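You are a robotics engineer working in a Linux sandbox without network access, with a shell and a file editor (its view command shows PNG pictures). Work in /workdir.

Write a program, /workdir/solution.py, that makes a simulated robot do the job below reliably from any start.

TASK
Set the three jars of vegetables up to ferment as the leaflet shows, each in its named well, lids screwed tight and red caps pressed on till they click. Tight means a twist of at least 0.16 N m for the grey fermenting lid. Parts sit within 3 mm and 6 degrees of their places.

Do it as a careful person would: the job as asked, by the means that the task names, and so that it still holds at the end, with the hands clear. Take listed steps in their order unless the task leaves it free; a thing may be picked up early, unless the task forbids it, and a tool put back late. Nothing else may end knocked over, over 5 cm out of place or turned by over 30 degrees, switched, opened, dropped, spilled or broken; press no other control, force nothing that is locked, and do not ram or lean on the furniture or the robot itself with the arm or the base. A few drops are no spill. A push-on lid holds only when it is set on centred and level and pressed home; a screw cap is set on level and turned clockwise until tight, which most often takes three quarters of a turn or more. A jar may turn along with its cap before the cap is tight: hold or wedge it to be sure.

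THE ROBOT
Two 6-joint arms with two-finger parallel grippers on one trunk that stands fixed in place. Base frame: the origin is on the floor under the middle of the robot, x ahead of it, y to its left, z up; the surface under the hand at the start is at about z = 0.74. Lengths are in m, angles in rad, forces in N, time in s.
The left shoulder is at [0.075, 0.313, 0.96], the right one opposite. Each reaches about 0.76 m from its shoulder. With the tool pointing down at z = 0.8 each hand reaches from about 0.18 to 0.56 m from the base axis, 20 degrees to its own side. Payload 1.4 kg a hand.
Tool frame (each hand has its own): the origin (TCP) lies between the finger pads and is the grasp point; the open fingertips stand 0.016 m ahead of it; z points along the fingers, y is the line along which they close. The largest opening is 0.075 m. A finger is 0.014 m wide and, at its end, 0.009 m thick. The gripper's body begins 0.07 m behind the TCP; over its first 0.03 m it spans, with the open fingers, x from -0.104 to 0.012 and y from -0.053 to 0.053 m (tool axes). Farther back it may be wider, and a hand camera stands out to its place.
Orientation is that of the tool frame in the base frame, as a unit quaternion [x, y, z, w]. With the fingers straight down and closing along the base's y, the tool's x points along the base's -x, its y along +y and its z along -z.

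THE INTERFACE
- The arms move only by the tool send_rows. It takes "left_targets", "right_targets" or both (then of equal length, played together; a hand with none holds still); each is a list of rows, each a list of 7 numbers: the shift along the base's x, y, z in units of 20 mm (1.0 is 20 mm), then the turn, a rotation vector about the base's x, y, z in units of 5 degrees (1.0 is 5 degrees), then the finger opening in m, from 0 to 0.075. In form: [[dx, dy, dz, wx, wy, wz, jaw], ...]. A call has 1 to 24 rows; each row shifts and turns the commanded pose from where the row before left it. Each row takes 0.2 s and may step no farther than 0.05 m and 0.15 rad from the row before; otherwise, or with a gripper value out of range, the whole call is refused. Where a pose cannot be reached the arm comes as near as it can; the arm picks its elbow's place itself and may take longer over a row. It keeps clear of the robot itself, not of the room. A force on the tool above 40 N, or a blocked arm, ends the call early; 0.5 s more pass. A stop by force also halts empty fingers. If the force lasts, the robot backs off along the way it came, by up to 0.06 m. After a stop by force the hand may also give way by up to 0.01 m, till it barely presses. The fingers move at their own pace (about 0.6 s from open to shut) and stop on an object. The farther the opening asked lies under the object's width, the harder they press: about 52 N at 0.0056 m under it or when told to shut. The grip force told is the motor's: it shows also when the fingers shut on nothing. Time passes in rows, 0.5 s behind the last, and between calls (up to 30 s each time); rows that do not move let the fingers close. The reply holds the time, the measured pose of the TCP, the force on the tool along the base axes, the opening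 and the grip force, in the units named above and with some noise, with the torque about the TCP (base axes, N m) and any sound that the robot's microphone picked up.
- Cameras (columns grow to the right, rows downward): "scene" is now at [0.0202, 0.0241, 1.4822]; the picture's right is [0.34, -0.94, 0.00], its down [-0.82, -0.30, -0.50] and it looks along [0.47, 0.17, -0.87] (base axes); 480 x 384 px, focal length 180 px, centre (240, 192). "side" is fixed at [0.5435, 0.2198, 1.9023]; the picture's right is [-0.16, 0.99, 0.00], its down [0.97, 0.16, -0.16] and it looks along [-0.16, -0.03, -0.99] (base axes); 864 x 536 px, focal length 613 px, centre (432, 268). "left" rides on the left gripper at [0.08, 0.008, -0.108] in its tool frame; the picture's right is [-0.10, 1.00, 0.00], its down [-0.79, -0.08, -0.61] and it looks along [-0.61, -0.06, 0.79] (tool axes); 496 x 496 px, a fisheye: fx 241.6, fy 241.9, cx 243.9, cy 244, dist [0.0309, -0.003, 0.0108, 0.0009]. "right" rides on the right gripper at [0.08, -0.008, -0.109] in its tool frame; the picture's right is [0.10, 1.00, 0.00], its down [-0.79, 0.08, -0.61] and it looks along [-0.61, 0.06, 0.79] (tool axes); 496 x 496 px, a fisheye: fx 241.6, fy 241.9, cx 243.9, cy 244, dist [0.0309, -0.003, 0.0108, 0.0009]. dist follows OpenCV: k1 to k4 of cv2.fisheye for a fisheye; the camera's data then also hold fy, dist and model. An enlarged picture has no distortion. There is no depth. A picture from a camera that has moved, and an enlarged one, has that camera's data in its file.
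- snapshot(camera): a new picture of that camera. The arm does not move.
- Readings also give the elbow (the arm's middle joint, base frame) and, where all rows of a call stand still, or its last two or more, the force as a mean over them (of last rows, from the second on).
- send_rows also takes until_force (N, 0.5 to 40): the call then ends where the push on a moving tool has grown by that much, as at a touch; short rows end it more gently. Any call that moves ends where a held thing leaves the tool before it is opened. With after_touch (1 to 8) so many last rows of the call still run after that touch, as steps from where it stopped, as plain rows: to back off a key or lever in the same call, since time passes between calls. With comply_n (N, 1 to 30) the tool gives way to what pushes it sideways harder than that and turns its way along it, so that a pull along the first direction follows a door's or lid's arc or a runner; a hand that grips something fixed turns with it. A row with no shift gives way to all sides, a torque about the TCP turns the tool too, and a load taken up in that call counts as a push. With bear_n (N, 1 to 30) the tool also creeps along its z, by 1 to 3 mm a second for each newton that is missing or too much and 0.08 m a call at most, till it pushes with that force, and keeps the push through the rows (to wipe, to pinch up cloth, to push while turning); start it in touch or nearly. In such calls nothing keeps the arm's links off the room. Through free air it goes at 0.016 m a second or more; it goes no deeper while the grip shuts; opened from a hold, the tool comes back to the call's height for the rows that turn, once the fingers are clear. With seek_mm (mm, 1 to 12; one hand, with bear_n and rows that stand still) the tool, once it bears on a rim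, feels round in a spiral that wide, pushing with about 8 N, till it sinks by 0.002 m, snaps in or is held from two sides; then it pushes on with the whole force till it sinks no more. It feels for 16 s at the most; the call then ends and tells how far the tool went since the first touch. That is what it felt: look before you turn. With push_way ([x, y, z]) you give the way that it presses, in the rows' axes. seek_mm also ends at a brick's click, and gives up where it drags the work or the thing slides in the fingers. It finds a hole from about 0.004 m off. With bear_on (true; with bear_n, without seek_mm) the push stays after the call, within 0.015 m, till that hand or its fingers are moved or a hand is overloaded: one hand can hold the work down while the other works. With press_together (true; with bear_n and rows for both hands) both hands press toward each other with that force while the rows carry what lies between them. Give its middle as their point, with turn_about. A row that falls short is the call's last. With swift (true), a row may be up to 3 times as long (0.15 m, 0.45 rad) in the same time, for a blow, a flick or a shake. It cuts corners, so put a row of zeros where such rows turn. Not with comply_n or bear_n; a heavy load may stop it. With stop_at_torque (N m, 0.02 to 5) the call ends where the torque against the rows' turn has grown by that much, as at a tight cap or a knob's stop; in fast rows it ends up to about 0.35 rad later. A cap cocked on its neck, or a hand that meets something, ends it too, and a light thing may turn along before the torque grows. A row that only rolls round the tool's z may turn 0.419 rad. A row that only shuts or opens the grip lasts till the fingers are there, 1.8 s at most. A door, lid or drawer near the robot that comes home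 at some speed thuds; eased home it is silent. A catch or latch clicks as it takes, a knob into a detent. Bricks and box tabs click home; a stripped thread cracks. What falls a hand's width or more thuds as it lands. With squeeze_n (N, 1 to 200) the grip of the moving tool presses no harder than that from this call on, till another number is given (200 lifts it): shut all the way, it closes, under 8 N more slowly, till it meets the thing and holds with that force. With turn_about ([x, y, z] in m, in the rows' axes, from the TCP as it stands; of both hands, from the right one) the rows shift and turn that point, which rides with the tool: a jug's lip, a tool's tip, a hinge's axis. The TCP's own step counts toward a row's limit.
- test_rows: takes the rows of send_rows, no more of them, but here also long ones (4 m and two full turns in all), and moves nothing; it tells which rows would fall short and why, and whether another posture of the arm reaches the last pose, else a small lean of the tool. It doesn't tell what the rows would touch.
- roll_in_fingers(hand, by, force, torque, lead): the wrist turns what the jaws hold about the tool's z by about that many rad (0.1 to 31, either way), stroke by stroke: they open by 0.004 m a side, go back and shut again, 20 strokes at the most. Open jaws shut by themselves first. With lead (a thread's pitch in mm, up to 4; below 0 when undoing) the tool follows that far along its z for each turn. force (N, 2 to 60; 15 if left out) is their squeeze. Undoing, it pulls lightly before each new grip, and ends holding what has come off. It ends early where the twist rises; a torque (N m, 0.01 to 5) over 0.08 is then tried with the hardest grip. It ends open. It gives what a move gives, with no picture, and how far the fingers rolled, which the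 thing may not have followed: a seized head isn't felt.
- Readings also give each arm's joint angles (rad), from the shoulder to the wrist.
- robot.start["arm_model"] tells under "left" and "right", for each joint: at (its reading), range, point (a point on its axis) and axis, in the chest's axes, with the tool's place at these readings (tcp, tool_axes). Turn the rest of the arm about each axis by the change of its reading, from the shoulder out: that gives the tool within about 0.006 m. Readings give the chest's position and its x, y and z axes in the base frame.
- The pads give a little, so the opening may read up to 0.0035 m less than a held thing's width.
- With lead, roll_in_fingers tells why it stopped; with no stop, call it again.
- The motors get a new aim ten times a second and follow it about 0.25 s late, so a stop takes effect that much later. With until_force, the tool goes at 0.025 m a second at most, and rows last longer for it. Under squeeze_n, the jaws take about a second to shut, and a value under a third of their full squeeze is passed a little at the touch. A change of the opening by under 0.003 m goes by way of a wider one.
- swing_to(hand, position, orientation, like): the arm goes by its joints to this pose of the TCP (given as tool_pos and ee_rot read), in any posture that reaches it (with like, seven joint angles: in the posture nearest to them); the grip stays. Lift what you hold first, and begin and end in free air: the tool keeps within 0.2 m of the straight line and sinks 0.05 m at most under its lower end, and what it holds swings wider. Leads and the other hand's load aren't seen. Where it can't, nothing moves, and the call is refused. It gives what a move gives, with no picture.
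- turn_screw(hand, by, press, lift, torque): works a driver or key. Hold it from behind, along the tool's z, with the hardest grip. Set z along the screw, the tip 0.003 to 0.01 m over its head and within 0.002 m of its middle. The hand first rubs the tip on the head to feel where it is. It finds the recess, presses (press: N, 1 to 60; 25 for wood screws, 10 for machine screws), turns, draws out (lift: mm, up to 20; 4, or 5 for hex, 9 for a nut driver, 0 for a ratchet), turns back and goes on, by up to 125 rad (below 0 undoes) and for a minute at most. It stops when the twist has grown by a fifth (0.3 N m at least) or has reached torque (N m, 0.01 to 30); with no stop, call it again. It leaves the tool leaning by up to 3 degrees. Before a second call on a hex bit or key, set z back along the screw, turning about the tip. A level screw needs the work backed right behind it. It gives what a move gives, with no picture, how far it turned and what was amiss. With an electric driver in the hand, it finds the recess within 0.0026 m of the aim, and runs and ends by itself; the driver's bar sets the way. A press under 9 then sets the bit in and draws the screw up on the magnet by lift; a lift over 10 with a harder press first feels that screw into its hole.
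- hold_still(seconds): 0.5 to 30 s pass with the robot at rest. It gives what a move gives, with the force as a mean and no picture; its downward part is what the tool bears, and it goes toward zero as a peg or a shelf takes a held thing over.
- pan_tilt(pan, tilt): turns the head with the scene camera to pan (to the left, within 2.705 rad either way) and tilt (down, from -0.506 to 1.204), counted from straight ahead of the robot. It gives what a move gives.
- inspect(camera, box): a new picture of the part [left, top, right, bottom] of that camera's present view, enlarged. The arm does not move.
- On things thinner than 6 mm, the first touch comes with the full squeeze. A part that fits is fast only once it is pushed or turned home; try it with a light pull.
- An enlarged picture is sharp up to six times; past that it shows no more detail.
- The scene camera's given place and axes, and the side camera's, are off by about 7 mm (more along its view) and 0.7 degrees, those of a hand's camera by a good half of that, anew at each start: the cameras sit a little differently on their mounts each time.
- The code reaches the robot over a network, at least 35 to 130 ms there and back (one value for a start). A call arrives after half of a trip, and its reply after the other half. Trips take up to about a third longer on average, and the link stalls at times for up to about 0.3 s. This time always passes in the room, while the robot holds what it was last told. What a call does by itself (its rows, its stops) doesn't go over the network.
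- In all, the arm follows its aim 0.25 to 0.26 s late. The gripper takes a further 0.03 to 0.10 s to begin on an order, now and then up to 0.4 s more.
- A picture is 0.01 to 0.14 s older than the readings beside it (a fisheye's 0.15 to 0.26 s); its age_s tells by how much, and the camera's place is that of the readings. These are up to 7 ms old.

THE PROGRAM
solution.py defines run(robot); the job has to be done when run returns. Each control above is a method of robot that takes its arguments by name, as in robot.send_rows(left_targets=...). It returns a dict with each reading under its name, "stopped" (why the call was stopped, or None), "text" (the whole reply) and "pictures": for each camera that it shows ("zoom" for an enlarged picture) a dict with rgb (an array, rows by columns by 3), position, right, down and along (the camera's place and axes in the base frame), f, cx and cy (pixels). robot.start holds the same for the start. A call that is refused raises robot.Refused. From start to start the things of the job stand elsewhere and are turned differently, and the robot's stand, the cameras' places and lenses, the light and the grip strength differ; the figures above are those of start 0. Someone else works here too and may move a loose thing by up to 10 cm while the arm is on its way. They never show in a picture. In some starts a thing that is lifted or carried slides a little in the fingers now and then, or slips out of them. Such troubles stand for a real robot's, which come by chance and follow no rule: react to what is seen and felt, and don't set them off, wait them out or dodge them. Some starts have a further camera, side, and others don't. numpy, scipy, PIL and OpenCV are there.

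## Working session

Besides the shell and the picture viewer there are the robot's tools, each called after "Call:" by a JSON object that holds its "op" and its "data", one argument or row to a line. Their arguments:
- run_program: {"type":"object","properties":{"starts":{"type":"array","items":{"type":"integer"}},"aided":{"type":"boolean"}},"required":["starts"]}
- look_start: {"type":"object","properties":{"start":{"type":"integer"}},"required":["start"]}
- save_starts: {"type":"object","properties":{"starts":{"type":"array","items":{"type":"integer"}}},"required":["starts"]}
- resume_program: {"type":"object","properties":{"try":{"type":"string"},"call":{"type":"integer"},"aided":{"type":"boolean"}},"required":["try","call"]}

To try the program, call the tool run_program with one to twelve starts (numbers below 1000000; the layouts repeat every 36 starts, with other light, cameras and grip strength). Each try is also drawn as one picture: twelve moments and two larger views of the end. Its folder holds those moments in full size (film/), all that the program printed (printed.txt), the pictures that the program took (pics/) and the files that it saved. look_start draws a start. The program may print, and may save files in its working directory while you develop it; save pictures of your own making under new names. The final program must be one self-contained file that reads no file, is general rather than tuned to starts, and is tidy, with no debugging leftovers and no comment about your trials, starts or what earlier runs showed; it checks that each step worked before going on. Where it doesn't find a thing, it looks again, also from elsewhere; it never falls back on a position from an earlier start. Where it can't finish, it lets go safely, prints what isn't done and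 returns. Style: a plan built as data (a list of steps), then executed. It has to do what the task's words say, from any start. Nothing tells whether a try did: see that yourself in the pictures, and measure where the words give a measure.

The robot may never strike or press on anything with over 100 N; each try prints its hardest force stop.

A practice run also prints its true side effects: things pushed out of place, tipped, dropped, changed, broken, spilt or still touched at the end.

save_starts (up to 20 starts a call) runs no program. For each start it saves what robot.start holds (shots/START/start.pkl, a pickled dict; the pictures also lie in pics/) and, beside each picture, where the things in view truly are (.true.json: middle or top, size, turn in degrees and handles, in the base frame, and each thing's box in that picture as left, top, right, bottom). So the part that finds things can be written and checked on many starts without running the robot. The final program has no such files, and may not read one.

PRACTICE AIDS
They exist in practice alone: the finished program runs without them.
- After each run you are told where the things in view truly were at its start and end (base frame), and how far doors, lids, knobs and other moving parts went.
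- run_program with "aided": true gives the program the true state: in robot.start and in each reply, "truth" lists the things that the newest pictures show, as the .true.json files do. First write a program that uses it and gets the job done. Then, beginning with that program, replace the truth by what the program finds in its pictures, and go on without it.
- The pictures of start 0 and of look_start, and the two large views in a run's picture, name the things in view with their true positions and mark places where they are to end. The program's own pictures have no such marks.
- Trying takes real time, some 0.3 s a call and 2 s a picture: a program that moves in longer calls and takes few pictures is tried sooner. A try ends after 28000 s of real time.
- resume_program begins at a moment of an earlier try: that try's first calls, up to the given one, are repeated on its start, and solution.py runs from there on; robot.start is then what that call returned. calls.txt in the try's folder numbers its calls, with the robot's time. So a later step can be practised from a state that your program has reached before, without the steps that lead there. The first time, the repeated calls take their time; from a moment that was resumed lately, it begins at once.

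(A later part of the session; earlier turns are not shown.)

```bash
cd /workdir/dev && cat src/70_job.py
```

```text
# ---------------------------------------------------------------------------- the job

@dataclass
class Step:
    """One entry of the plan: a method of the Worker, and for "fit" the part and its jar."""
    action: str
    kind: str = ""
    vegetable: str = ""
    tries: int = 0
    done: bool = False

    def __str__(self):
        return f"{self.kind} for the {self.vegetable}" if self.kind else self.action.replace("_", " ")


def make_plan():
    """The leaflet's steps in its order, each for the three jars."""
    def fit(*kinds):
        return [Step("fit", kind, vegetable) for kind in kinds for vegetable in VEGETABLES]

    return [Step("look_round"), Step("make_room"), *fit("jar", "weight", "lid"),
            Step("make_room"), *fit("airlock", "float", "cap"), Step("look_round")]


def fills_grip(arm):
    return abs(arm.opening - arm.part.width + 0.001) < 0.004


def is_tight(twists):
    return any(sum(twist > share * TIGHT_TWIST for twist in twists) >= count for share, count in ((1.6, 1), (1.0, 2), (0.87, 4)))


def seat_on(thing, base):
    """Where a thing's foot is in the frame of its base."""
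    return (inverse(base.frame) @ thing.frame)[:3, 3]


def is_inside(thing, base):
    """Whether a part has passed the mouth of its base."""
    foot = seat_on(thing, base)
    return norm(foot[:2]) < 0.006 and foot[2] < PARTS[thing.kind].mouth - 0.0045


def in_grip(arm, height):
    """A point of the held part's axis, in the tool's frame."""
    return carry(inverse(arm.frame) @ arm.held.frame, height * UP)


def tilt_of(arm):
    """How the hand leans when the part that it holds is upright."""
    axis = (inverse(arm.frame) @ arm.held.frame)[:3, 2]
    return np.array([np.arctan2(-axis[0], -axis[2])])


def release_height(arm):
    """How low the held part's foot is to go on its base; round a float, the fingertips must stay over the rim."""
    if arm.held.kind != "float":
        return arm.part.release
    tips = carry(inverse(arm.held.frame) @ arm.frame, np.array([[0.007, 0, 0.016], [-0.007, 0, 0.016]]))
    return np.clip(arm.part.mouth + 0.004 - tips[:, 2].min(), arm.part.release, arm.part.mouth - 0.008)


def holding_for(arm, base, grasp):
    """A function that gives the tool pose which has the held part's foot so high on base()."""
    def tool(height):
        seat = inverse(arm.frame) @ arm.held.frame
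        mismatch = (grasp @ seat)[:2, :2]
        twirl = np.arctan2(mismatch[1, 0] - mismatch[0, 1], np.trace(mismatch))
        return base() @ pose(height * UP) @ spin(twirl) @ inverse(seat)
    return tool


class Worker:
    """Carries out the steps of the plan, checking each by sight and by feel."""

    MOST_TRIES = 8

    def __init__(self, robot):
        self.robot, belief = robot, Belief()
        self.arms = {side: Arm(robot, belief, side) for side in ARM_FOOT}
        self.sight = Sight(robot, belief, self.arms)
        self.planner = Planner(self.sight)
        self.trouble, self.last_aim, self.last_base = None, None, None
        self.fumbles, self.excused, self.combed_for = 0, set(), set()

    # ---- getting about

    @staticmethod
    def park_joints(arm):
        way = np.sign(ARM_FOOT[arm.side][1])
        return solve_joints(arm.side, pose([0.1, 0.62 * way, 1.02], pointing(1.45 * way, 0.25)))

    def park(self, arm):
        if not arm.parked:
            goal = self.park_joints(arm)
            arm.travel([goal] if self.sight.table is None else self.planner.route(arm, goal, np.inf))
            arm.parked = True

    def go_over(self, arm, aim, thing=None):
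        """Takes a hand to the pose aim(), pausing higher up for a look while its place is vague."""
        for other in self.arms.values():
            if other is not arm:
                self.park(other)
        self.last_aim = arm.side, aim()
        for height in (0.1, 0.05):
            if thing and arm.doubt(arm.joints_for(aim()), thing) > 0.006:
                inward = unit((ARM_FOOT[arm.side] - aim()[:3, 3]) * [1, 1, 0])
                stops = arm.joints_for(pose(height * UP + np.arange(0, 0.2, 0.02)[:, None] * inward) @ aim())
                stops = stops[joint_room(stops) > 0.05]
                if len(stops):
                    gaps = self.planner.gaps(arm, stops, WIDE_OPEN, self.planner.obstacles())
                    arm.travel(self.planner.route(arm, stops[gaps.clip(None, 0.015).argmax()]))
                    self.sight.glance(arm.side)
        arm.travel(self.planner.route(arm, arm.joints_for(aim())))

    # ---- looking

    def lost(self):
        return {thing for thing in self.sight.things if thing.kind in PARTS and not thing.known}

    def look_round(self, step=None):
        """Looks the table over with the head's camera and, for what that does not show, with the hands'."""
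        for arm in self.arms.values():
            self.park(arm)
        if self.sight.table is None or not self.sight.one("well").known:
            self.robot.pan_tilt(pan=0.25 + 0.1 * np.sin(2.0 * step.tries - 2.0) if step else 0.25, tilt=0.9)
            self.robot.hold_still(seconds=0.5)
        self.sight.survey()
        if self.lost() - self.combed_for:
            self.combed_for = self.lost()
            last_seen = max((thing.last_seen for thing in self.lost()), key=norm)
            for middle in sorted(self.sight.cells(2, 5).mean(1), key=lambda middle: norm(middle - last_seen)):
                arm, tool = self.planner.viewpoint(middle)
                if arm and self.lost():
                    arm.jaw = WIDE_OPEN
                    self.go_over(arm, lambda: tool)
                    self.sight.comb(arm.side, middle)
            self.combed_for = self.lost()

    def check_loose(self, arm, thing):
        """Makes sure from where the hand hovers that a thing and its neighbours are there, and measures it closely."""
        before = thing.middle
        look, verdicts = self.sight.glance(arm.side)
        said = self.sight.peer(arm.side, [thing])[thing], verdicts.get(thing)
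        if said[0] is False or said == (None, False):
            self.sight.lose(thing)
            self.sight.search([look], [thing.kind], before)
            if not thing.known:
                self.sight.mirages.append((thing.kind, before))
            raise (Moved if thing.known else Trouble)(f"the {thing.kind} is not where it was")
        doubtful = lean(thing.frame) > 1 or thing.match < 0.7
        if doubtful and fallen_stances(thing.kind) and self.sight.rests_otherwise(arm.side, thing):
            raise Moved(f"the {thing.kind} does not rest as it seemed to")
        gone = {other for other, there in verdicts.items() if there is False and other.is_loose()} - self.excused - {thing}
        if gone:
            self.excused |= gone
            raise Trouble(f"one {gone.pop().kind} is not where it was")
        if norm(thing.middle - before) > 0.012:
            raise Moved(f"the {thing.kind} has shifted")

    def check_base(self, arm, base):
        """Makes sure that what the held part goes onto is there, and measures both closely."""
        verdicts = self.sight.glance(arm.side)[1]
        closely = self.sight.peer(arm.side, [base, arm.held])
        if closely[base] is False and not verdicts.get(self.sight.one("stand") if base.kind == "well" else base):
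            if base.kind == "airlock":
                self.sight.lose(base)
            raise Trouble(f"the {base.kind} is not where it was")
        if closely[arm.held] is False and not verdicts.get(arm.held):
            raise Trouble(f"the {arm.held.kind} has turned in the fingers")

    def check_seat(self, arm, thing, base, strict):
        """Looks whether a part that was let go sits in its place."""
        part = PARTS[thing.kind]
        seen = self.sight.peer(arm.side, [thing], [base])[thing]
        for height in (part.seat, part.mouth - 0.012, part.mouth):
            if not seen:
                thing.put(base, pose(height * UP), spreads(2, 3, 3), spreads(2, 3, 4))
                seen = self.sight.glance(arm.side)[1].get(thing)
        if not seen:
            self.leave_on(thing, base, part.seat)
        if seen is False and thing.kind in ("airlock", "float", "cap"):
            self.sight.lose(thing)
            raise Trouble(f"the {thing.kind} is not on the {base.kind}")
        seat = inverse(base.frame) @ thing.frame
        aside, over = norm(carry(seat, thing.shape.height / 2 * UP)[:2]), seat[2, 3] - part.seat
        amiss = over > 0.008 or strict and (over > 0.0025 or lean(seat) > 4.5 * DEG or aside > 0.0024 and not part.press)
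        thing.home = not amiss or thing.kind == "float" and seat[2, 3] < part.release
        if amiss:
            raise Moved(f"the {thing.kind} sits {aside / MM:.1f} mm aside, {over / MM:.1f} mm high and leans {lean(seat) / DEG:.0f} degrees")

    # ---- taking and leaving

    def pick(self, move):
        arm, thing, part = move.arm, move.thing, move.part
        opening = part.opening if thing.is_loose() else min(part.width + part.wider + 0.004, WIDE_OPEN)

        def grasp(height=0.0):
            return raised(thing.frame @ move.grasp, height)

        arm.jaw = opening if arm.side in self.sight.aimed else WIDE_OPEN
        self.go_over(arm, lambda: grasp(part.hover), thing)
        if arm.side not in self.sight.aimed:
            self.sight.aim_camera(arm)
        if arm.jaw != opening:
            arm.grip(opening)
        if thing.is_loose():
            self.check_loose(arm, thing)
        else:
            self.sight.glance(arm.side)
        arm.settle(grasp(part.hover), GRASP_POINT, 3 * MM)
        arm.glide(grasp(0.002))
        if self.sight.peer(arm.side, [thing])[thing] is False and thing.is_loose():
            self.sight.lose(thing)
            raise Trouble(f"the {thing.kind} is not between the fingers")
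        arm.settle(grasp(), GRASP_POINT, 1.3 * MM)
        self.take_up(arm, thing, part)
        self.fumbles = 0

    @staticmethod
    def take_up(arm, thing, part):
        """Shuts the fingers on a thing, which squares it up between the pads."""
        arm.part = part
        arm.grip(0.0)
        if not fills_grip(arm):
            raise Hindered(f"the fingers shut to {arm.opening:.4f} m on the {thing.kind}")
        seat = inverse(arm.frame) @ thing.frame
        axis = seat[:3, 2]
        square = turn(np.cross(axis, unit(axis * [1, 0, 1]))) @ seat[:3, :3]
        point = carry(seat, part.grasp * UP) * [1, 0, 1]
        thing.put(arm, pose(point, square) @ pose(-part.grasp * UP),
                  np.array([1.0 * MM, 0.4 * MM, 1.0 * MM, 0.6 * DEG, 0.6 * DEG, 0.6 * DEG]),
                  np.array([5 * MM, 0.3 * MM, 5 * MM, 0.5 * DEG, 8 * DEG, 0.5 * DEG]), point)
        arm.held = thing

    @staticmethod
    def let_go(arm, wider):
        arm.held = None
        arm.grip(min(arm.part.width + wider, WIDE_OPEN))

    def leave_on(self, thing, base, height):
        """Takes a part to rest on its base, which may have shifted under it."""
        if base.kind == "jar":
            self.sight.belief.loosen(base.part, spreads(1.2 if thing.kind == "lid" else 0.4, 0, 0))
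        thing.put(base, pose(height * UP), spreads(*PARTS[thing.kind].play), spreads(2, 4, 3))

    def set_on_table(self, arm, place):
        thing = arm.held
        seated = holding_for(arm, lambda: place, self.planner.grasps(arm, thing, place, arm.part, tilt_of(arm))[1][0])
        arm.rise(0.025)
        self.go_over(arm, lambda: raised(seated(0.0), 0.02))
        self.sight.glance(arm.side)
        self.sight.peer(arm.side, [thing])
        arm.glide(raised(seated(0.0), 0.004))
        arm.settle(raised(seated(0.0), 0.004), in_grip(arm, 0), 3 * MM)
        for _ in range(3):
            over = (thing.frame - place)[2, 3]
            if over > 0.0005 and arm.felt()[0][2] < 6:
                arm.shift(-(over + 0.001) * UP, in_grip(arm, 0), free=False)
        self.sight.lay(thing, pose((thing.frame - place)[:3, 3] * [1, 1, 0]) @ place, 2)
        self.let_go(arm, 0.02)
        arm.rise(arm.part.hover)
        if self.sight.peer(arm.side, [thing])[thing] is False:
            self.sight.lose(thing)
            raise Trouble(f"the {thing.kind} does not stay where it was set")

    def put_down(self, arm):
        """Sets what a hand holds on the handiest free spot, upright if that can be done."""
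        thing, tilt = arm.held, tilt_of(arm)
        spots = self.planner.free_spots(thing, arm, arm, self.planner.obstacles(), tilt[0])
        places = [pose(spot) @ stance for spot in spots for stance in [np.eye(4), *fallen_stances(thing.kind, 8)]]
        self.set_on_table(arm, min(places, key=lambda place: 5 * lean(place)
                                   + self.planner.grasps(arm, thing, place, arm.part, tilt)[0][0]))

    def make_room(self, step):
        """Moves the parts that the hands could not get at once the jars and what goes on them stand in the way."""
        for thing in self.sight.things:
            move = thing.is_loose() and self.planner.way_out(thing)
            if move:
                self.pick(move)
                self.set_on_table(move.arm, move.place)

    # ---- fitting

    def lower_in(self, arm, base, tool):
        """Lines the held part up over the mouth of its base and lowers it in, a little aside if it keeps catching."""
        thing, part, release = arm.held, arm.part, release_height(arm)
        over, inside = part.mouth + 0.004, max(part.mouth - 0.007, release)
        for aside in np.array([(0, 0, 0), (0, 0, 0), (2, 0, 0), (-2, 0, 0), (0, 2, 0), (0, -2, 0)]) * MM:
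            aside = pose(carry(spin(tilt_and_heading(arm.frame)[1]), aside))
            arm.glide(aside @ tool(over))
            for _ in range(3):
                before = tool(over)
                self.sight.peer(arm.side, [base, thing])
                arm.settle(aside @ tool(over), in_grip(arm, 0), 1.1 * MM)
                if norm(carry(tool(over) - before, in_grip(arm, 0))) < 1.5 * MM:
                    break
            for _ in range(2):
                arm.shift(carry(aside @ tool(inside) - arm.frame, in_grip(arm, 0)), in_grip(arm, 0), free=False)
                if seat_on(thing, base)[2] < inside + 0.002:
                    return arm.glide(aside @ tool(release), 0.006, free=False)
                if arm.felt()[0][2] > 6:
                    break
            self.sight.belief.loosen(base.part, spreads(0.6 * (base.kind == "jar"), 0, 0))
        raise Trouble(f"the {thing.kind} does not go onto the {base.kind}")

    def turning(self, arm, angle, level):
        """Joints that turn the held lid clockwise along its thread, by this angle or as far as they stay steady."""
        angles = np.arange(0, angle, TURN_STEP * np.sign(angle))
        axis = pose(arm.held.frame[:3, 3])
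        path = arm.joints_for(raised(axis @ spin(-angles) @ inverse(axis) @ arm.frame, -THREAD_PITCH * angles / (2 * np.pi)))
        ease = self.planner.ease(arm, path, arm.held)
        return path[:1 + (ease[1:] > np.clip(ease[0], -0.35, level) - 0.04).cumprod().sum()]

    def screw_down(self, arm, jar):
        """Turns the lid stroke by stroke until it is tight, pressing the jar into its well so that it stays."""
        turned, twists = 0.0, []
        for _ in range(20):
            grasp, level = self.planner.stroke(arm, arm.held)
            arm.rest()
            path, row = self.turning(arm, 3.6, level), 0
            while row + 1 < len(path) and not is_tight(twists):
                late = turned + row * TURN_STEP > 5 or max(twists, default=0) > TIGHT_TWIST / 2
                start, row = row, min(row + (5 if late else 10), len(path) - 1)
                arm.drive(path[start:row + 1], False, WEDGING_PRESS if late else 14.0)
                force, torque = arm.felt()
                if norm(force[:2]) > 13:
                    break
                twists.append(torque[2])
            arm.bear(0.0, path[row])
            turned += row * TURN_STEP
            if is_tight(twists):
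                return
            if turned > 6 * np.pi:
                break
            self.regrip(arm, jar, grasp)
        raise Trouble("the lid does not get tight")

    def regrip(self, arm, jar, grasp):
        """Lets the lid go, turns the open hand back round it and takes it again."""
        lid, part = arm.held, arm.part
        axis = pose(lid.frame[:3, 3])
        self.leave_on(lid, jar, seat_on(lid, jar)[2])
        self.let_go(arm, WIDE_OPEN)
        away = spin(-np.arctan2(*(axis[:3, 3] - ARM_FOOT[arm.side])[1::-1]))
        tilts, headings = np.linspace(tilt_and_heading(away @ arm.frame), tilt_and_heading(away @ grasp), 12).T
        arm.travel(arm.joints_for(axis @ inverse(away) @ part.held_at(headings, tilts)))
        self.sight.peer(arm.side, [lid])
        arm.settle(pose(lid.frame[:3, 3]) @ grasp, GRASP_POINT, 1.3 * MM)
        self.take_up(arm, lid, part)

    def drive_home(self, arm, base, tool):
        """Seats a part that has passed the mouth of its base: by screwing, by pressing or by centring it to drop."""
        thing, part, touching = arm.held, arm.part, arm.joints
        if thing.kind == "lid":
            arm.bear(part.press, touching)
            return self.screw_down(arm, base)
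        if thing.kind == "cap":
            for force in (8.0, 14.0, 20.0, 26.0, 32.0):
                if not arm.clicked:
                    arm.bear(force, touching)
        elif part.press:
            for force in (part.press / 2, part.press):
                arm.bear(force, touching)
        if part.press:
            arm.rest()
        release = release_height(arm)
        self.sight.peer(arm.side, [base, thing])
        if not part.press:
            for _ in range(2):
                arm.settle(tool(release), in_grip(arm, thing.shape.height / 2), 0.8 * MM)
        if seat_on(thing, base)[2] > release + 0.004:
            raise Trouble(f"the {thing.kind} does not go home")

    def base_of(self, kind, vegetable):
        onto = PARTS[kind].onto
        return self.sight.one("well", vegetable) if onto == "well" else self.sitting(onto, vegetable)

    def sitting(self, kind, vegetable):
        """The part of this kind that sits on a vegetable's stack, if there is one."""
        base = self.base_of(kind, vegetable)
        return next((thing for thing in self.sight.all(kind) if base and thing.parent is base), None)

    def fetch(self, step, base):
        """Takes the step's part in hand, by way of the table where no arm can do it all; gives that arm."""
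        for _ in range(5):
            sitting = self.sitting(step.kind, step.vegetable)
            things = [sitting] if sitting else [thing for thing in self.sight.all(step.kind)
                                                if thing.is_loose() and thing.colour in (step.kind, step.vegetable)]
            if not things:
                if step.tries % 3 == 2:
                    self.combed_for, self.sight.mirages = set(), []
                raise Trouble(f"no {step.kind} is to be seen")
            move = self.planner.best_move(things, base)
            if not np.isfinite(move.cost):
                break
            self.pick(move)
            if move.place is None:
                return move.arm
            self.set_on_table(move.arm, move.place)
        raise Trouble(f"no {step.kind} is within reach")

    def fit(self, step):
        """Puts one part in its place."""
        base = self.last_base = self.base_of(step.kind, step.vegetable)
        arm = self.busy_arm()
        if arm and (arm.part != PARTS[step.kind] or arm.held.colour not in (step.kind, step.vegetable) or self.fumbles > 1):
            self.put_down(arm)
        arm = self.busy_arm() or self.fetch(step, base)
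        thing, part, arm.clicked = arm.held, arm.part, False
        if is_inside(thing, base):
            tool = holding_for(arm, lambda: base.frame, inverse(base.frame) @ arm.frame)
            if thing.kind == "lid":
                arm.drive(self.turning(arm, -0.9, 0.0), False, 14.0)
        else:
            arm.rise(0.025)
            cost, grasps = self.planner.fittings(arm, thing, base, tilt_of(arm))
            if not np.isfinite(cost[0]):
                raise Trouble(f"the {thing.kind} cannot be fitted as it is held")
            tool = holding_for(arm, lambda: base.frame, grasps[0])
            self.go_over(arm, lambda: tool(part.mouth + 0.025), base)
            self.check_base(arm, base)
            self.lower_in(arm, base, tool)
        self.drive_home(arm, base, tool)
        self.leave_on(thing, base, part.seat)
        thing.home = thing.kind == "float"
        self.let_go(arm, part.wider)
        arm.rise(part.hover + 0.01)
        self.check_seat(arm, thing, base, strict=step.tries < self.MOST_TRIES / 2)
        if thing.kind == "cap" and not arm.clicked and step.tries < 3:
            thing.home = False
            raise Moved("the cap did not click")

    # ---- going through the plan

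    def busy_arm(self):
        return next((arm for arm in self.arms.values() if arm.held), None)

    def free_hand(self, arm):
        """Finds out what a hand still holds, leaves a part that is in its place there, and draws the hand up."""
        thing, base = arm.held, self.last_base
        if thing:
            arm.grip(0.0)
            if not fills_grip(arm):
                self.sight.lose(thing)
                self.last_aim = arm.held = None
            elif base and base.is_known() and base.kind == arm.part.onto and arm.part.press and is_inside(thing, base):
                self.leave_on(thing, base, seat_on(thing, base)[2])
                arm.held = None
        if not arm.held and not arm.jaw and arm.opening > 0.003:
            arm.grip(min(arm.opening + arm.part.wider, WIDE_OPEN))
        arm.rise(0.045)

    def recover(self):
        """After trouble: takes the hands out of the work and, if they are empty, looks everything over."""
        trouble, self.trouble = self.trouble, None
        for arm in self.arms.values():
            if not arm.parked:
                self.free_hand(arm)
        if isinstance(trouble, Hindered) and self.last_aim:
            self.planner.grudges.append(self.last_aim)
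        self.fumbles += 1
        if not self.busy_arm() and self.sight.one("well").known:
            self.look_round()

    def is_done(self, step):
        if not step.kind:
            return step.done
        thing = self.sitting(step.kind, step.vegetable)
        return bool(thing and thing.home)

    def next_step(self, plan):
        """The first step that is still to do and can be done: all that comes before it on its jar is done."""
        given_up = set()
        for step in plan:
            if not self.is_done(step) and step.vegetable not in given_up:
                if step.tries < self.MOST_TRIES:
                    return step
                if not self.sight.one("well").known:
                    break
                given_up |= {step.vegetable} - {""}
        return None

    def attempt(self, step):
        step.tries += 1
        try:
            if self.trouble:
                self.recover()
                step.tries -= 1
                return
            getattr(self, step.action)(step)
            step.done, self.planner.grudges = True, []
        except Exception as trouble:
            print(f"{step}: {trouble}")
            self.trouble = None if isinstance(trouble, Moved) else trouble

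    def finish(self):
        """Sets down what is still held and takes the hands clear."""
        for arm in self.arms.values():
            for _ in range(3):
                try:
                    if self.trouble and not arm.parked:
                        self.free_hand(arm)
                    if arm.held:
                        self.put_down(arm)
                    self.park(arm)
                    break
                except Exception as trouble:
                    print(f"clearing the {arm.side} hand: {trouble}")
                    self.trouble = trouble


def run(robot):
    plan, worker = make_plan(), Worker(robot)
    while step := worker.next_step(plan):
        worker.attempt(step)
    worker.finish()
    undone = [str(step) for step in plan if step.kind and not worker.is_done(step)]
    print("Not done: " + ", ".join(undone) if undone else "All three jars are set up.")
```

```bash
cd /workdir/dev && cat src/50_arm.py src/60_planner.py
```

```text
# ---------------------------------------------------------------------------- moving

WIDE_OPEN = 0.075
GRASP_POINT = np.array([0.0, 0.0, 0.011])


class Arm(ArmModel):
    """Drives one arm, leading each joint by as much as friction and weight hold it back."""

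    FRICTION = np.array([0.07, 0.25, 0.1, 0.45, 0.45, 0.45]) * DEG
    STIFFNESS = np.array([300.0, 290.0, 290.0, 12.0, 12.0, 8.0])
    SAG_CHANGE = np.r_[np.array([0.08, 0.15, 0.15, 0.3, 0.25, 0.2]) * DEG, [0.7 * MM] * 3]
    JITTER = 0.8 * MM

    def __init__(self, robot, belief, side):
        super().__init__(belief, side, robot.start)
        self.robot, self.reply = robot, robot.start
        self.aim = self.read_tool(robot.start)
        self.sag, self.sag_cov = np.zeros(9), 4 * np.diag(self.SAG_CHANGE ** 2)
        self.jaw, self.held, self.part = WIDE_OPEN, None, None
        self.aim_lost = self.parked = self.clicked = False

    def send(self, aims):
        """Sends the commanded pose through these poses."""
        for first in range(0, len(aims), 24):
            poses = np.concatenate([[self.aim], aims[first:first + 24]])
            turns = rotvec_of(poses[1:, :3, :3] @ np.swapaxes(poses[:-1, :3, :3], 1, 2))
            rows = np.c_[np.diff(poses[:, :3, 3], axis=0) / 0.02, turns / (5 * DEG), np.full(len(turns), self.jaw)]
            self.reply = self.robot.send_rows(**{self.side + "_targets": rows.round(7).tolist()})
            self.aim, self.opening = poses[-1], self.reply[self.side + "_grip_width"]
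            self.follow(self.read_tool(self.reply))
            self.clicked |= any(sound in self.reply["text"].lower() for sound in ("click", "snap"))
            if self.reply["stopped"] or "out of reach" in self.reply["text"]:
                self.aim, self.aim_lost = self.aim_for(self.joints), True
                raise Hindered(f"the {self.side} arm was stopped: {self.reply['stopped'] or 'out of reach'}")

    def aim_for(self, joints):
        """The pose to command for these joints: they sag, and the tool as a whole stays a little off."""
        joints = np.clip(joints + self.sag[:6], JOINT_LOW - JOINT_SPARE, JOINT_HIGH + JOINT_SPARE)
        return pose(self.sag[6:]) @ chain(self.side, joints)[2]

    def grip(self, jaw):
        self.jaw = float(jaw)
        self.send([self.aim])
        self.sag_cov += np.diag(self.SAG_CHANGE ** 2) / 2

    def slopes(self, joints, point):
        """How a point of the tool moves, and the tool turns, with each joint: (..., joint, 6)."""
        points, axes, tool = chain(self.side, joints)
        return np.concatenate([np.cross(axes, (tool @ [*point, 1])[..., None, :3] - points), axes], -1)

    def straining(self, joints, press):
        """How far the joints must be led for the hand to press straight down with this force."""
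        return -np.asarray(press)[..., None] * self.slopes(joints + self.bent(joints), GRASP_POINT)[..., 2] / self.STIFFNESS

    def paced(self, corners, pace):
        """Joints row by row along these corners, starting and ending gently."""
        corners = np.array([self.joints, *corners])
        fine = np.concatenate([np.linspace(a, b, 12, endpoint=False) for a, b in zip(corners, corners[1:])] + [corners[-1:]])
        shifts = norm(np.diff(chain(self.side, fine)[2][:, :3, 3], axis=0), axis=1)
        rows = np.r_[0, np.cumsum(np.maximum(shifts / pace, abs(np.diff(fine, axis=0)).sum(1) / min(5 * pace, 0.13)))]
        count = int(np.ceil(rows[-1] + 1.5))
        weights = np.minimum(np.minimum(0.45 * np.arange(1, count + 1), 0.25 * np.arange(count, 0, -1) ** 1.3), 1.0)
        while weights.sum() < rows[-1]:
            weights = np.insert(weights, len(weights) // 2, 1.0)
        marks = np.cumsum(weights) / weights.sum() * rows[-1]
        return np.stack([np.interp(marks, rows, column) for column in fine.T], 1)

    def drive(self, path, free=True, press=0.0):
        """Plays joints row by row, pressing straight down with this force (one, or one for each row).

        In free air, what is left over corrects the later commands.
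        """
        path = np.clip(path, JOINT_LOW - JOINT_SPARE / 2, JOINT_HIGH + JOINT_SPARE / 2)
        start, resting, sense, commands = self.joints, self.joints, np.zeros(6), []
        for joints in path:
            ahead = joints - resting
            moves = (abs(ahead) > 0.25 * self.FRICTION) | (ahead * sense > 1e-5)
            sense, resting = np.where(moves, np.sign(ahead), sense), np.where(moves, joints, resting)
            commands.append(resting + self.FRICTION * sense)
        commands = np.array(commands) + self.straining(path, press)
        aimed = solve_joints(self.side, pose(-self.sag[6:]) @ self.aim) - self.sag[:6]
        ramp = np.linspace(aimed, commands[0], int(abs(commands[0] - aimed).sum() / 0.14) + 2)[1:]
        self.parked = False
        self.send(self.aim_for(np.r_[ramp, commands[1:], commands[-1:]]))
        if free and norm((chain(self.side, path[-1])[2] - chain(self.side, self.joints)[2])[:3, 3]) > 0.02 + 0.03 * self.aim_lost:
            if norm(self.felt()[0]) < 10:
                self.aim, self.aim_lost = self.aim_for(self.joints), True
            raise Hindered(f"the {self.side} arm did not get where it should")
        if free and self.aim_lost:
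            self.aim, self.aim_lost = self.aim_for(self.joints + self.FRICTION * sense), False
        elif free:
            self.learn_sag(resting - self.joints, sense != 0, norm(resting - start))

    def learn_sag(self, miss, moved, way):
        per_shift = np.linalg.pinv(self.slopes(self.joints, np.zeros(3)).T)[:, :3]
        slopes = np.c_[np.eye(6), per_shift]
        noise = per_shift @ per_shift.T * self.JITTER ** 2 + np.diag((0.4 * self.FRICTION + ~moved) ** 2)
        self.sag_cov += np.diag(self.SAG_CHANGE ** 2) * min(0.03 + way, 1.0)
        gain = self.sag_cov @ slopes.T @ np.linalg.inv(slopes @ self.sag_cov @ slopes.T + noise)
        self.sag += gain @ miss.clip(-0.03, 0.03)
        self.sag_cov -= gain @ slopes @ self.sag_cov

    def travel(self, corners, pace=0.04):
        self.drive(self.paced(corners, pace))

    def line_to(self, tool):
        """Joints along the straight way to a true tool pose."""
        here = self.frame
        shares = np.linspace(0, 1, 5)[1:, None]
        axes = turn(shares * rotvec_of(tool[:3, :3] @ here[:3, :3].T)) @ here[:3, :3]
        corners = self.joints_for(pose(here[:3, 3] + shares * (tool - here)[:3, 3], axes))
        if joint_room(corners).min() < -0.08:
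            raise Hindered(f"the {self.side} arm does not reach")
        return corners

    def glide(self, tool, pace=0.012, free=True):
        """Moves straight to a true tool pose."""
        self.drive(self.paced(self.line_to(tool), pace), free)

    def rise(self, height):
        """Lifts the hand straight up, as far as it reaches."""
        tools = raised(self.frame, np.linspace(height, 0, 8, endpoint=False))
        able = joint_room(self.joints_for(tools)) > -0.03
        if able.any():
            self.glide(tools[able.argmax()])

    def shift(self, way, point, free=True):
        """Shifts a point of the tool a little with the stiff joints alone; the wrist stays put."""
        slopes = self.slopes(self.joints + self.bent(self.joints), point)[:3, :3]
        step = np.linalg.solve(slopes @ slopes.T + 0.015 ** 2 * np.eye(3), slopes @ way)
        shares = np.linspace(0, 1, int(norm(way) / 0.004) + 2)[1:, None]
        self.drive(self.joints + shares * np.r_[step, 0, 0, 0], free)

    def settle(self, tool, point, within):
        """Corrects until a point of the tool is where this pose would have it; gives what is left."""
        if norm(rotvec_of(tool[:3, :3] @ self.frame[:3, :3].T)) > 1.2 * DEG:
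            self.glide(tool)
        for _ in range(3):
            miss = carry(tool - self.frame, point)
            if norm(miss * [1, 1, 0.6]) < within:
                break
            self.shift(miss, point)
        return norm(carry(tool - self.frame, point))

    def bear(self, force, joints):
        """Presses straight down from these joints, at which the hand just touches."""
        self.drive([joints] * 3, False, np.linspace(force / 2, force, 3))

    def rest(self):
        """Takes the strain off a hand whose load touches something."""
        for _ in range(3):
            self.drive([self.joints], False)
            if norm(self.felt()[0]) < 6:
                break

    def felt(self):
        """The force on the tool and the torque about its grasp point."""
        force = np.array(self.reply[self.side + "_wrist_force"])
        return force, self.reply[self.side + "_torque"] - np.cross(self.frame[:3, :3] @ GRASP_POINT, force)

    def doubt(self, joints, thing):
        """How far off the tool may be at these joints, against a thing."""
        return np.sqrt(np.trace(self.belief.spread(relative(self.locate(joints), thing.locate())[1][:3])))


# ---------------------------------------------------------------------------- planning

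# Balls (x, y, z, radius) in mm that fill out a finger, and the rest of the hand with its camera.
FINGER_BALLS = ((3, 3.5, 12.5, 3.5), (-3, 3.5, 12.5, 3.5), (2.5, 4, 3, 4), (-6, 4, 3, 4), (-14, 4, 3, 4), (2, 4.5, -9, 4.5),
                (-11, 4.5, -9, 4.5), (-24, 4.5, -9, 4.5), (0, 7, -22, 7), (-19, 7, -22, 7), (-39, 6, -22, 6), (-3, 10, -36, 10),
                (-25, 10, -36, 10), (-47, 9, -36, 9), (-68, 7, -36, 7), (-7, 15, -52, 15), (-35, 15, -52, 15),
                (-64, 14, -54, 14), (-93, 12, -56, 12))
HAND_BALLS = (*((x, y, -74, 18) for x in (-88, -60, -32, -5) for y in (-38, -13, 13, 38)), (-44, 0, -110, 31), (-44, 0, -140, 31),
              (-44, 0, -175, 36), (5, 0, -122, 14), (30, 0, -122, 12), (55, 0, -122, 12), (83, 0, -123, 18))


def room_from_robot(side, points):
    """Distance from points to the shelf that carries the arms and to the foot of this arm."""
    x, y, z = np.moveaxis(points, -1, 0)
    shelf = np.stack([x - 0.172, abs(y) - 0.44, abs(z - 0.849) - 0.019], -1)
    foot = np.stack([np.hypot(x - ARM_FOOT[side][0], y - ARM_FOOT[side][1]) - 0.068, abs(z - 0.96) - 0.1], -1)
    return np.minimum(*(norm(over.clip(0), axis=-1) + over.max(-1).clip(None, 0) for over in (shelf, foot)))


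@dataclass(frozen=True)
class Part:
    """How one kind of part is held and where it goes; heights are in the frame of what it goes onto."""
    kind: str
    onto: str
    width: float       # between the fingers
    grasp: float       # height of the grasp point on the part
    mouth: float       # where its foot first meets what it goes onto
    release: float     # where its foot is when it is pressed or let go
    seat: float        # where its foot ends up
    leeway: float      # how freely the hand may lean while it fits the part
    press: float       # force that seats it; none if it is let go just over its place
    wider: float       # how far the fingers open to let it go
    play: tuple        # how closely it then sits: across and up in mm, tilt in degrees
    short: float = 0   # how far the grasp point stays short of the part's axis

    @property
    def opening(self):
        return min(self.width + 0.02, WIDE_OPEN)

    @property
    def hover(self):
        """How far over its grasp the open hand is clear of the part."""
        return max(SHAPES[self.kind].height - self.grasp, 0.016) + 0.024

    def held_at(self, heading, tilt):
        """The tool's pose in the frame of the part that it holds."""
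        return spin(heading) @ pose([-self.short, 0, self.grasp], pointing(0.0, tilt)) @ pose(-GRASP_POINT)


PARTS = {part.kind: part for part in (
    Part("jar", "well", 0.0573, 0.074, 0.0177, 0.0, 0.0, 40 * DEG, 4.0, 0.015, (1.2, 0.3, 0.2)),
    Part("weight", "jar", 0.0137, 0.025, 0.105, 0.076, 0.072, 20 * DEG, 0.0, 0.005, (1.0, 1.0, 1.0)),
    Part("lid", "jar", 0.0594, 0.009, 0.105, 0.095, 0.092, 15 * DEG, 8.0, 0.015, (0.4, 1.0, 0.4)),
    Part("airlock", "lid", 0.0338, 0.054, 0.028, 0.015, 0.013, 18 * DEG, 15.0, 0.015, (0.5, 1.5, 1.0)),
    Part("float", "airlock", 0.021, 0.026, 0.068, 0.050, 0.025, 30 * DEG, 0.0, 0.008, (1.5, 1.0, 1.0)),
    Part("cap", "airlock", 0.0408, 0.0085, 0.068, 0.061, 0.059, 20 * DEG, 20.0, 0.015, (0.5, 1.5, 1.0)))}
# At the end of its reach, the arm takes a part high up and with the very tips, just to bring it nearer.
FAR_GRIPS = {kind: replace(PARTS[kind], short=0.005, **grip) for kind, grip in (
    ("jar", {"grasp": 0.078}), ("weight", {}), ("lid", {"width": 0.022, "grasp": 0.024}),
    ("airlock", {"grasp": 0.062}), ("float", {}), ("cap", {}))}
THREAD_PITCH, TURN_STEP = 0.003, 0.09
TIGHT_TWIST = 0.3      # as read, with the wrist's own friction in it
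WEDGING_PRESS = 30.0   # keeps a jar from turning with its lid
TILTS = np.arange(-60, 81, 5) * DEG
FAR_TILTS = np.arange(40, 81, 1.5) * DEG
FALLEN_TILTS = np.r_[-150:-29:6, 30:151:6] * DEG
BEST_TILT = 14 * DEG


def tilt_and_heading(tool):
    """What pointing() would need to give these tool axes."""
    return np.arctan2(-tool[2, 0], -tool[2, 2]), np.arctan2(-tool[0, 1], tool[1, 1])


@dataclass
class Move:
    """One carrying of a part: by which arm, held how, and to which pose on the table, if not home."""
    cost: float
    arm: Arm
    thing: Thing
    part: Part
    grasp: np.ndarray
    place: np.ndarray = None


class Planner:
    """Chooses grasps and ways that reach and keep clear of all that is known."""

    FAR = 0.06

    def __init__(self, sight):
        self.sight, self.grudges = sight, []

    def obstacles(self, *but):
        return [(thing.shape, frame) for thing, frame in self.sight.placed()
                if thing not in but and thing.kind != "well" and not thing.in_hand()]

    def obstacles_later(self, thing):
        """What will stand in the way when it is a thing's turn."""
        kinds = list(PARTS)[:list(PARTS).index(thing.kind) + 1]
        obstacles = self.obstacles(thing, *(other for kind in kinds[:-1] for other in self.sight.all(kind)))
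        for well in self.sight.all("well"):
            frames = {"well": well.frame}
            for kind in kinds:
                frames[kind] = raised(frames[PARTS[kind].onto], PARTS[kind].seat)
                obstacles.append((SHAPES[kind], frames[kind]))
        return obstacles

    def gaps(self, arm, joints, opening, obstacles, load=None):
        """The least room round hand, arm and load at each of these joints."""
        links, tool = arm.links_at(joints)
        fingers, hand = np.array(FINGER_BALLS), np.array(HAND_BALLS) * MM
        load = np.zeros((0, 3)) if load is None else load
        centres = np.r_[on_finger(fingers[:, :3], opening, 1), on_finger(fingers[:, :3], opening, -1), hand[:, :3], load]
        _, axes, told_tool = chain(arm.side, joints)
        from_robot = room_from_robot(arm.side, carry(told_tool, centres))
        motor = links[:, 4] + 0.06 * axes[:, 4]
        forearm = np.linspace(links[:, 3], links[:, 2], 7, axis=1)
        centres = np.concatenate([carry(tool, centres), motor[:, None], forearm], 1)
        radii = np.r_[np.tile(fingers[:, 3] * MM, 2), hand[:, 3], np.zeros(len(load)), np.full(8, 0.037)]
        at_tips = np.r_[np.tile(fingers[:, 2] > 0, 2), np.zeros(len(radii) - 2 * len(fingers))]
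        far_edge = self.sight.table[np.argsort(self.sight.table[:, 0])[2:]]
        wall = np.interp(centres[..., 1], *far_edge[np.argsort(far_edge[:, 1])].T[::-1]) + 0.01 - centres[..., 0]
        room = (np.minimum(centres[..., 2] - TABLE_Z + 0.008 * at_tips, wall) - radii).clip(None, self.FAR)
        room[:, :-8] = np.minimum(room[:, :-8], from_robot - radii[:-8])
        for shape, frame in obstacles:
            hull = carry(frame, hull_of(shape))
            low, high = hull.min(0) - self.FAR, hull.max(0) + self.FAR
            near = (centres[..., 2] < high[2]) & (abs(centres[..., 0] - (low[0] + high[0]) / 2) < (high[0] - low[0]) / 2) \
                & (abs(centres[..., 1] - (low[1] + high[1]) / 2) < (high[1] - low[1]) / 2)
            distance = shape_distance(shape, carry(inverse(frame), centres[near])) - radii[np.nonzero(near)[1]]
            room[near] = np.minimum(room[near], distance)
        return room.min(1)

    def costs(self, arm, tools, heights, opening, obstacles, fold=0.0, press=0.0):
        """What it costs to have the tool at these poses and these heights over them; inf where it can't.

        An arm whose elbow folds by less than fold is unsteady.
        """
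        joints = arm.joints_for(raised(tools[..., None, :, :], heights))
        room = joint_room(joints).min(-1)
        cost = 6 * (0.15 - room).clip(0) + 0.12 * abs(joints[..., 0, 4:]).sum(-1)
        cost += 10 * (fold + FOREARM_BEND - joints[..., 0, 2]).clip(0) ** 2
        if press:
            cost += 6 * (0.03 - joint_room(joints[..., 0, :] + arm.straining(joints[..., 0, :], press))).clip(0)
        for side, tool in self.grudges:
            apart = norm((tools - tool)[..., :3, :] * [[1.3, 1.3, 1.3, 30], [1.3, 1.3, 1.3, 30], [1.3, 1.3, 1.3, 0]], axis=(-2, -1))
            cost += 2.0 * np.exp(-apart ** 2) * (side == arm.side)
        cost[room < 0] = np.inf
        able = np.isfinite(cost)
        if able.any():
            gap = self.gaps(arm, joints[able].reshape(-1, 6), opening, obstacles).reshape(-1, len(heights)).min(1)
            cost[able] += np.where(gap > 1.5 * MM, 1.5 * (1 - gap / 0.012).clip(0) ** 2, np.inf)
        return cost

    def headings(self, arm, frame):
        """Headings round a part, in its frame, from which the fingers close level."""
        if lean(frame) > 1:
            return np.arctan2(frame[2, 1], frame[2, 0]) + np.array([0, np.pi])
        away = frame[:3, :3].T @ (frame[:3, 3] - ARM_FOOT[arm.side])
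        return np.arctan2(away[1], away[0]) + np.radians([0, 7, -7, *range(15, 136, 15), *range(-15, -136, -15)])

    def grasps(self, arm, thing, frame, part=None, tilts=None, obstacles=None):
        """For each tilt, the cost and the grasp that are best to take a thing from this pose or leave it there."""
        part = part or PARTS[thing.kind]
        tilts = tilts if tilts is not None else FAR_TILTS if part.short else TILTS
        grasps = part.held_at(self.headings(arm, frame)[None], tilts[:, None])
        heights = np.linspace(0, part.hover, 3)
        cost = self.costs(arm, frame @ grasps, heights, part.opening, obstacles or self.obstacles(thing), 0.65)
        best = np.arange(len(tilts)), cost.argmin(1)
        leans = np.arcsin(np.clip(-(frame @ grasps[best])[:, 2, 0], -1, 1))
        return cost[best] + ((leans - BEST_TILT) / (70 * DEG)) ** 2, grasps[best]

    def fittings(self, arm, thing, base, tilts=TILTS):
        """For each tilt, the cost and the grasp that are best to fit a part onto its base."""
        part = PARTS[thing.kind]
        grasps = part.held_at(self.headings(arm, base.frame)[None], tilts[:, None])
        low = max(part.release, part.mouth - part.grasp + 0.014)
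        heights = np.array([low, (low + part.mouth) / 2 + 0.012, part.mouth + 0.025])
        opening = min(part.width + 0.012, WIDE_OPEN)
        cost = self.costs(arm, base.frame @ grasps, heights, opening, self.obstacles(thing), 1.0, part.press)
        best = np.arange(len(tilts)), cost.argmin(1)
        return cost[best] + ((tilts - BEST_TILT) / part.leeway) ** 2, grasps[best]

    def ease(self, arm, joints, lid):
        """How far a hand on a lid is from a joint's end, a stretched elbow or a neighbour; it is steady above zero."""
        room = np.minimum(joint_room(joints), joint_room(joints + arm.straining(joints, WEDGING_PRESS)) + 0.03)
        gaps = self.gaps(arm, joints, WIDE_OPEN, self.obstacles(lid))
        return np.min([3 * (room - 0.08), joints[:, 2] - FOREARM_BEND - 0.65, 100 * (gaps - 0.003)], 0)

    def stroke(self, arm, lid):
        """The grasp from which the hand can turn a lid the farthest clockwise, and the least ease on that way."""
        away = lid.frame[:3, 3] - ARM_FOOT[arm.side]
        headings = np.arctan2(away[1], away[0]) - span(100 * DEG, 10 * DEG)
        tilts = np.radians([8, 14, 20, 26, 32, 38, 44])
        grasps = PARTS["lid"].held_at(headings[None], tilts[:, None])
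        ease = self.ease(arm, arm.joints_for(pose(lid.frame[:3, 3]) @ grasps).reshape(-1, 6), lid).reshape(len(tilts), -1)
        level = min(max(ease[:, first:first + 7].min(1).max() for first in range(len(headings) - 6)), 0.0)
        if level < -0.35:
            raise Trouble("there is no room to turn the lid")
        widths = np.stack([(ease[:, first:] >= level).cumprod(1).sum(1) for first in range(len(headings))], 1)
        merit = widths * (1 - abs(tilts[:, None] - BEST_TILT))
        return grasps.reshape(-1, 4, 4)[merit.argmax()], level

    def free_spots(self, thing, taker, giver, obstacles, tilt=0.0):
        """Free spots of the table, those first that the taker and the giver, leaning so, reach most easily."""
        spots = self.sight.table_points(0.015, 0.05)
        away = [(spots - ARM_FOOT[arm.side]) * [1, 1, 0] for arm in (taker, giver)]
        before = spots - 0.15 * unit(away[1]) + (0.08 * np.cos(tilt) - 0.03) * UP
        room, camera_room = np.min([shape_distance(shape, carry(inverse(frame), np.r_[spots + 0.01 * UP, before]))
                                    for shape, frame in obstacles], 0).reshape(2, -1)
        room -= thing.shape.bodies[-1][0] * MM
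        cost = 25 * (0.07 - room).clip(0) + 6 * (abs(norm(away[0], axis=1) - 0.41) - 0.07).clip(0)
        cost += 3 * (abs(norm(away[1], axis=1) - 0.4 - 0.15 * tilt) - 0.08).clip(0)
        cost += 60 * (0.035 - camera_room).clip(0) * (tilt > 0.7)
        cost += 10 * (0.28 - spots[:, 0]).clip(0) + 0.5 * norm(spots - thing.middle, axis=1)
        chosen = []
        for index in np.argsort(cost):
            if room[index] > 0.022 and len(chosen) < 8 and all(norm(spots[index] - spot) > 0.05 for spot in chosen):
                chosen.append(spots[index])
        return chosen

    def relays(self, giver, thing, part, picks, taker, onward=0.0, later=()):
        """Moves that take a thing, with these costs and grasps, to spots where the taker can get it."""
        tilt = tilt_and_heading(picks[1][picks[0].argmin()])[0]
        for spot in self.free_spots(thing, taker, giver, self.obstacles(thing) + list(later), tilt):
            again = (self.grasps(taker, thing, pose(spot), obstacles=later)[0] + onward).min()
            there = picks[0] + self.grasps(giver, thing, pose(spot), part)[0]
            yield Move(there.min() + again, giver, thing, part, picks[1][there.argmin()], pose(spot))

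    def turnings(self, arm, thing):
        """Moves that lay a fallen part down anew with its foot away from the arm, as is best to stand it up."""
        costs, grasps = self.grasps(arm, thing, thing.frame, tilts=FALLEN_TILTS)
        spots = self.free_spots(thing, arm, arm, self.obstacles(thing))[:3] if np.isfinite(costs.min()) else []
        for spot, stance in itertools.product(spots, fallen_stances(thing.kind, 12)):
            there = costs + self.grasps(arm, thing, pose(spot) @ stance, tilts=FALLEN_TILTS)[0]
            askew = np.arccos(np.clip(stance[:3, 2] @ unit((ARM_FOOT[arm.side] - spot) * [1, 1, 0]), -1, 1))
            yield Move(6 + there.min() + 3 * askew, arm, thing, PARTS[thing.kind], grasps[there.argmin()], pose(spot) @ stance)

    def best_move(self, things, base):
        """The easiest next move toward having one of these like things on the base."""
        arms, part = list(self.sight.arms.values()), PARTS[things[0].kind]
        fits = {arm: self.fittings(arm, things[0], base) for arm in arms}
        taker = min(arms, key=lambda arm: fits[arm][0].min())
        if things[0].parent is base:
            cost, grasps = fits[taker]
            return Move(cost.min(), taker, things[0], part, grasps[cost.argmin()])
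        moves, picks = [], {}
        for thing, arm in itertools.product(things, arms):
            cost, grasps = picks[arm, thing, part] = self.grasps(arm, thing, thing.frame)
            both = cost + fits[arm][0]
            moves.append(Move(both.min(), arm, thing, part, grasps[both.argmin()]))
            if cost.min() > 2.0 and lean(thing.frame) < 1:
                cost, grasps = self.grasps(arm, thing, thing.frame, FAR_GRIPS[part.kind])
                picks[arm, thing, FAR_GRIPS[part.kind]] = cost + 0.7, grasps
        onward = fits[taker][0] + 1.0 + 0.6 * (part.kind == "airlock")
        for way, pick in sorted(picks.items(), key=lambda entry: entry[1][0].min()):
            if pick[0].min() + onward.min() < min(move.cost for move in moves):
                moves += self.relays(*way, pick, taker, onward)
        for thing, arm in itertools.product(things, arms):
            if lean(thing.frame) > 1 and min(move.cost for move in moves) > 6:
                moves += self.turnings(arm, thing)
        return min(moves, key=lambda move: move.cost)

    def way_out(self, thing):
        """A move that takes a thing from where the growing stacks would hem it in, if it needs one."""
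        arms, later = list(self.sight.arms.values()), self.obstacles_later(thing)
        places = pose(0.009 * np.array(ring(1, 0, 4))) @ thing.frame
        hemmed, place = max(((min(self.grasps(arm, thing, place, obstacles=later)[0].min() for arm in arms), place)
                             for place in places), key=lambda entry: entry[0])
        if hemmed < 1.6 or min(self.grasps(arm, thing, place)[0].min() for arm in arms) + 0.8 >= hemmed:
            return None
        moves = [move for arm in arms for picks in [self.grasps(arm, thing, thing.frame)] if picks[0].min() < hemmed - 0.8
                 for move in self.relays(arm, thing, PARTS[thing.kind], picks, self.sight.arms["left"], later=later)]
        return min((move for move in moves if move.cost < hemmed), key=lambda move: move.cost, default=None)

    def viewpoint(self, point):
        """An arm and a pose of its tool from which the hand's camera looks down on a point of the table."""
        best = np.inf, None, None
        for arm in self.sight.arms.values():
            tilts = np.radians([15, 25, 5, 35, 45, -5, -15])
            tools = pose(point, pointing(self.headings(arm, pose(point))[None], tilts[:, None])) @ pose(-0.2 * UP)
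            cost = self.costs(arm, tools, np.array([-0.02, 0.0]), WIDE_OPEN, self.obstacles(), 0.5) + abs(tilts[:, None] - BEST_TILT)
            best = min(best, (cost.min(), arm, tools.reshape(-1, 4, 4)[cost.argmin()]), key=lambda choice: choice[0])
        return best[1:]

    def route(self, arm, goal, tolerance=0.016):
        """Corners of a way to these joints that keeps clear, rising and drawing in as needed."""
        obstacles, opening, load = self.obstacles(), max(arm.opening, arm.jaw), None
        if arm.held:
            load = carry(inverse(arm.frame) @ arm.held.frame, hull_of(arm.held.shape))
        ends = np.array([arm.joints, goal])
        end_gaps = self.gaps(arm, ends, opening, obstacles, load)
        end_tools = arm.links_at(ends)[1]
        wanted = 0.022 + (0.0 if arm.side in self.sight.aimed else 0.03)

        def lack(start, end):
            joints = np.linspace(start, end, int(abs(end - start).max() / 0.035) + 3)
            tools = arm.links_at(joints)[1]
            gone = norm(tools[:, None, :3, 3] - end_tools[:, :3, 3], axis=2)
            need = np.minimum((end_gaps - 0.002 + 0.2 * gone).min(1), wanted)
            spill = 0.0
            if arm.held and arm.held.kind == "jar":
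                spill = 0.1 * (lean(tools @ inverse(arm.frame) @ arm.held.frame).max() - 0.2)
            return max((need - self.gaps(arm, joints, opening, obstacles, load)).max(), spill, 0.0)

        def lifts(end, tool):
            inward = unit((ARM_FOOT[arm.side] - tool[:3, 3]) * [1, 1, 0])
            steps = grid([0.03, 0.06, 0.1, 0.14, 0.19], [0, 0.05, 0.1, 0.17]) @ np.array([UP, inward])
            joints = arm.joints_for(pose(steps) @ tool)
            able = joint_room(joints) > 0.02
            return [(0.0, 0.0, end)] + [(lack(end, lift), norm(step), lift) for lift, step in zip(joints[able], steps[able])]

        pairs = itertools.product(*(lifts(end, tool) for end, tool in zip(ends, end_tools)))
        best = np.inf, None
        for up, down in sorted(pairs, key=lambda pair: 50 * max(pair[0][0], pair[1][0]) + pair[0][1] + pair[1][1]):
            if max(up[0], down[0]) < best[0]:
                best = min(best, (max(up[0], down[0], lack(up[2], down[2])), [up[2], down[2], goal]), key=lambda way: way[0])
            if best[0] < 0.001:
                break
        if best[0] > tolerance:
            raise Hindered(f"the {arm.side} arm finds no clear way")
        return best[1]
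```

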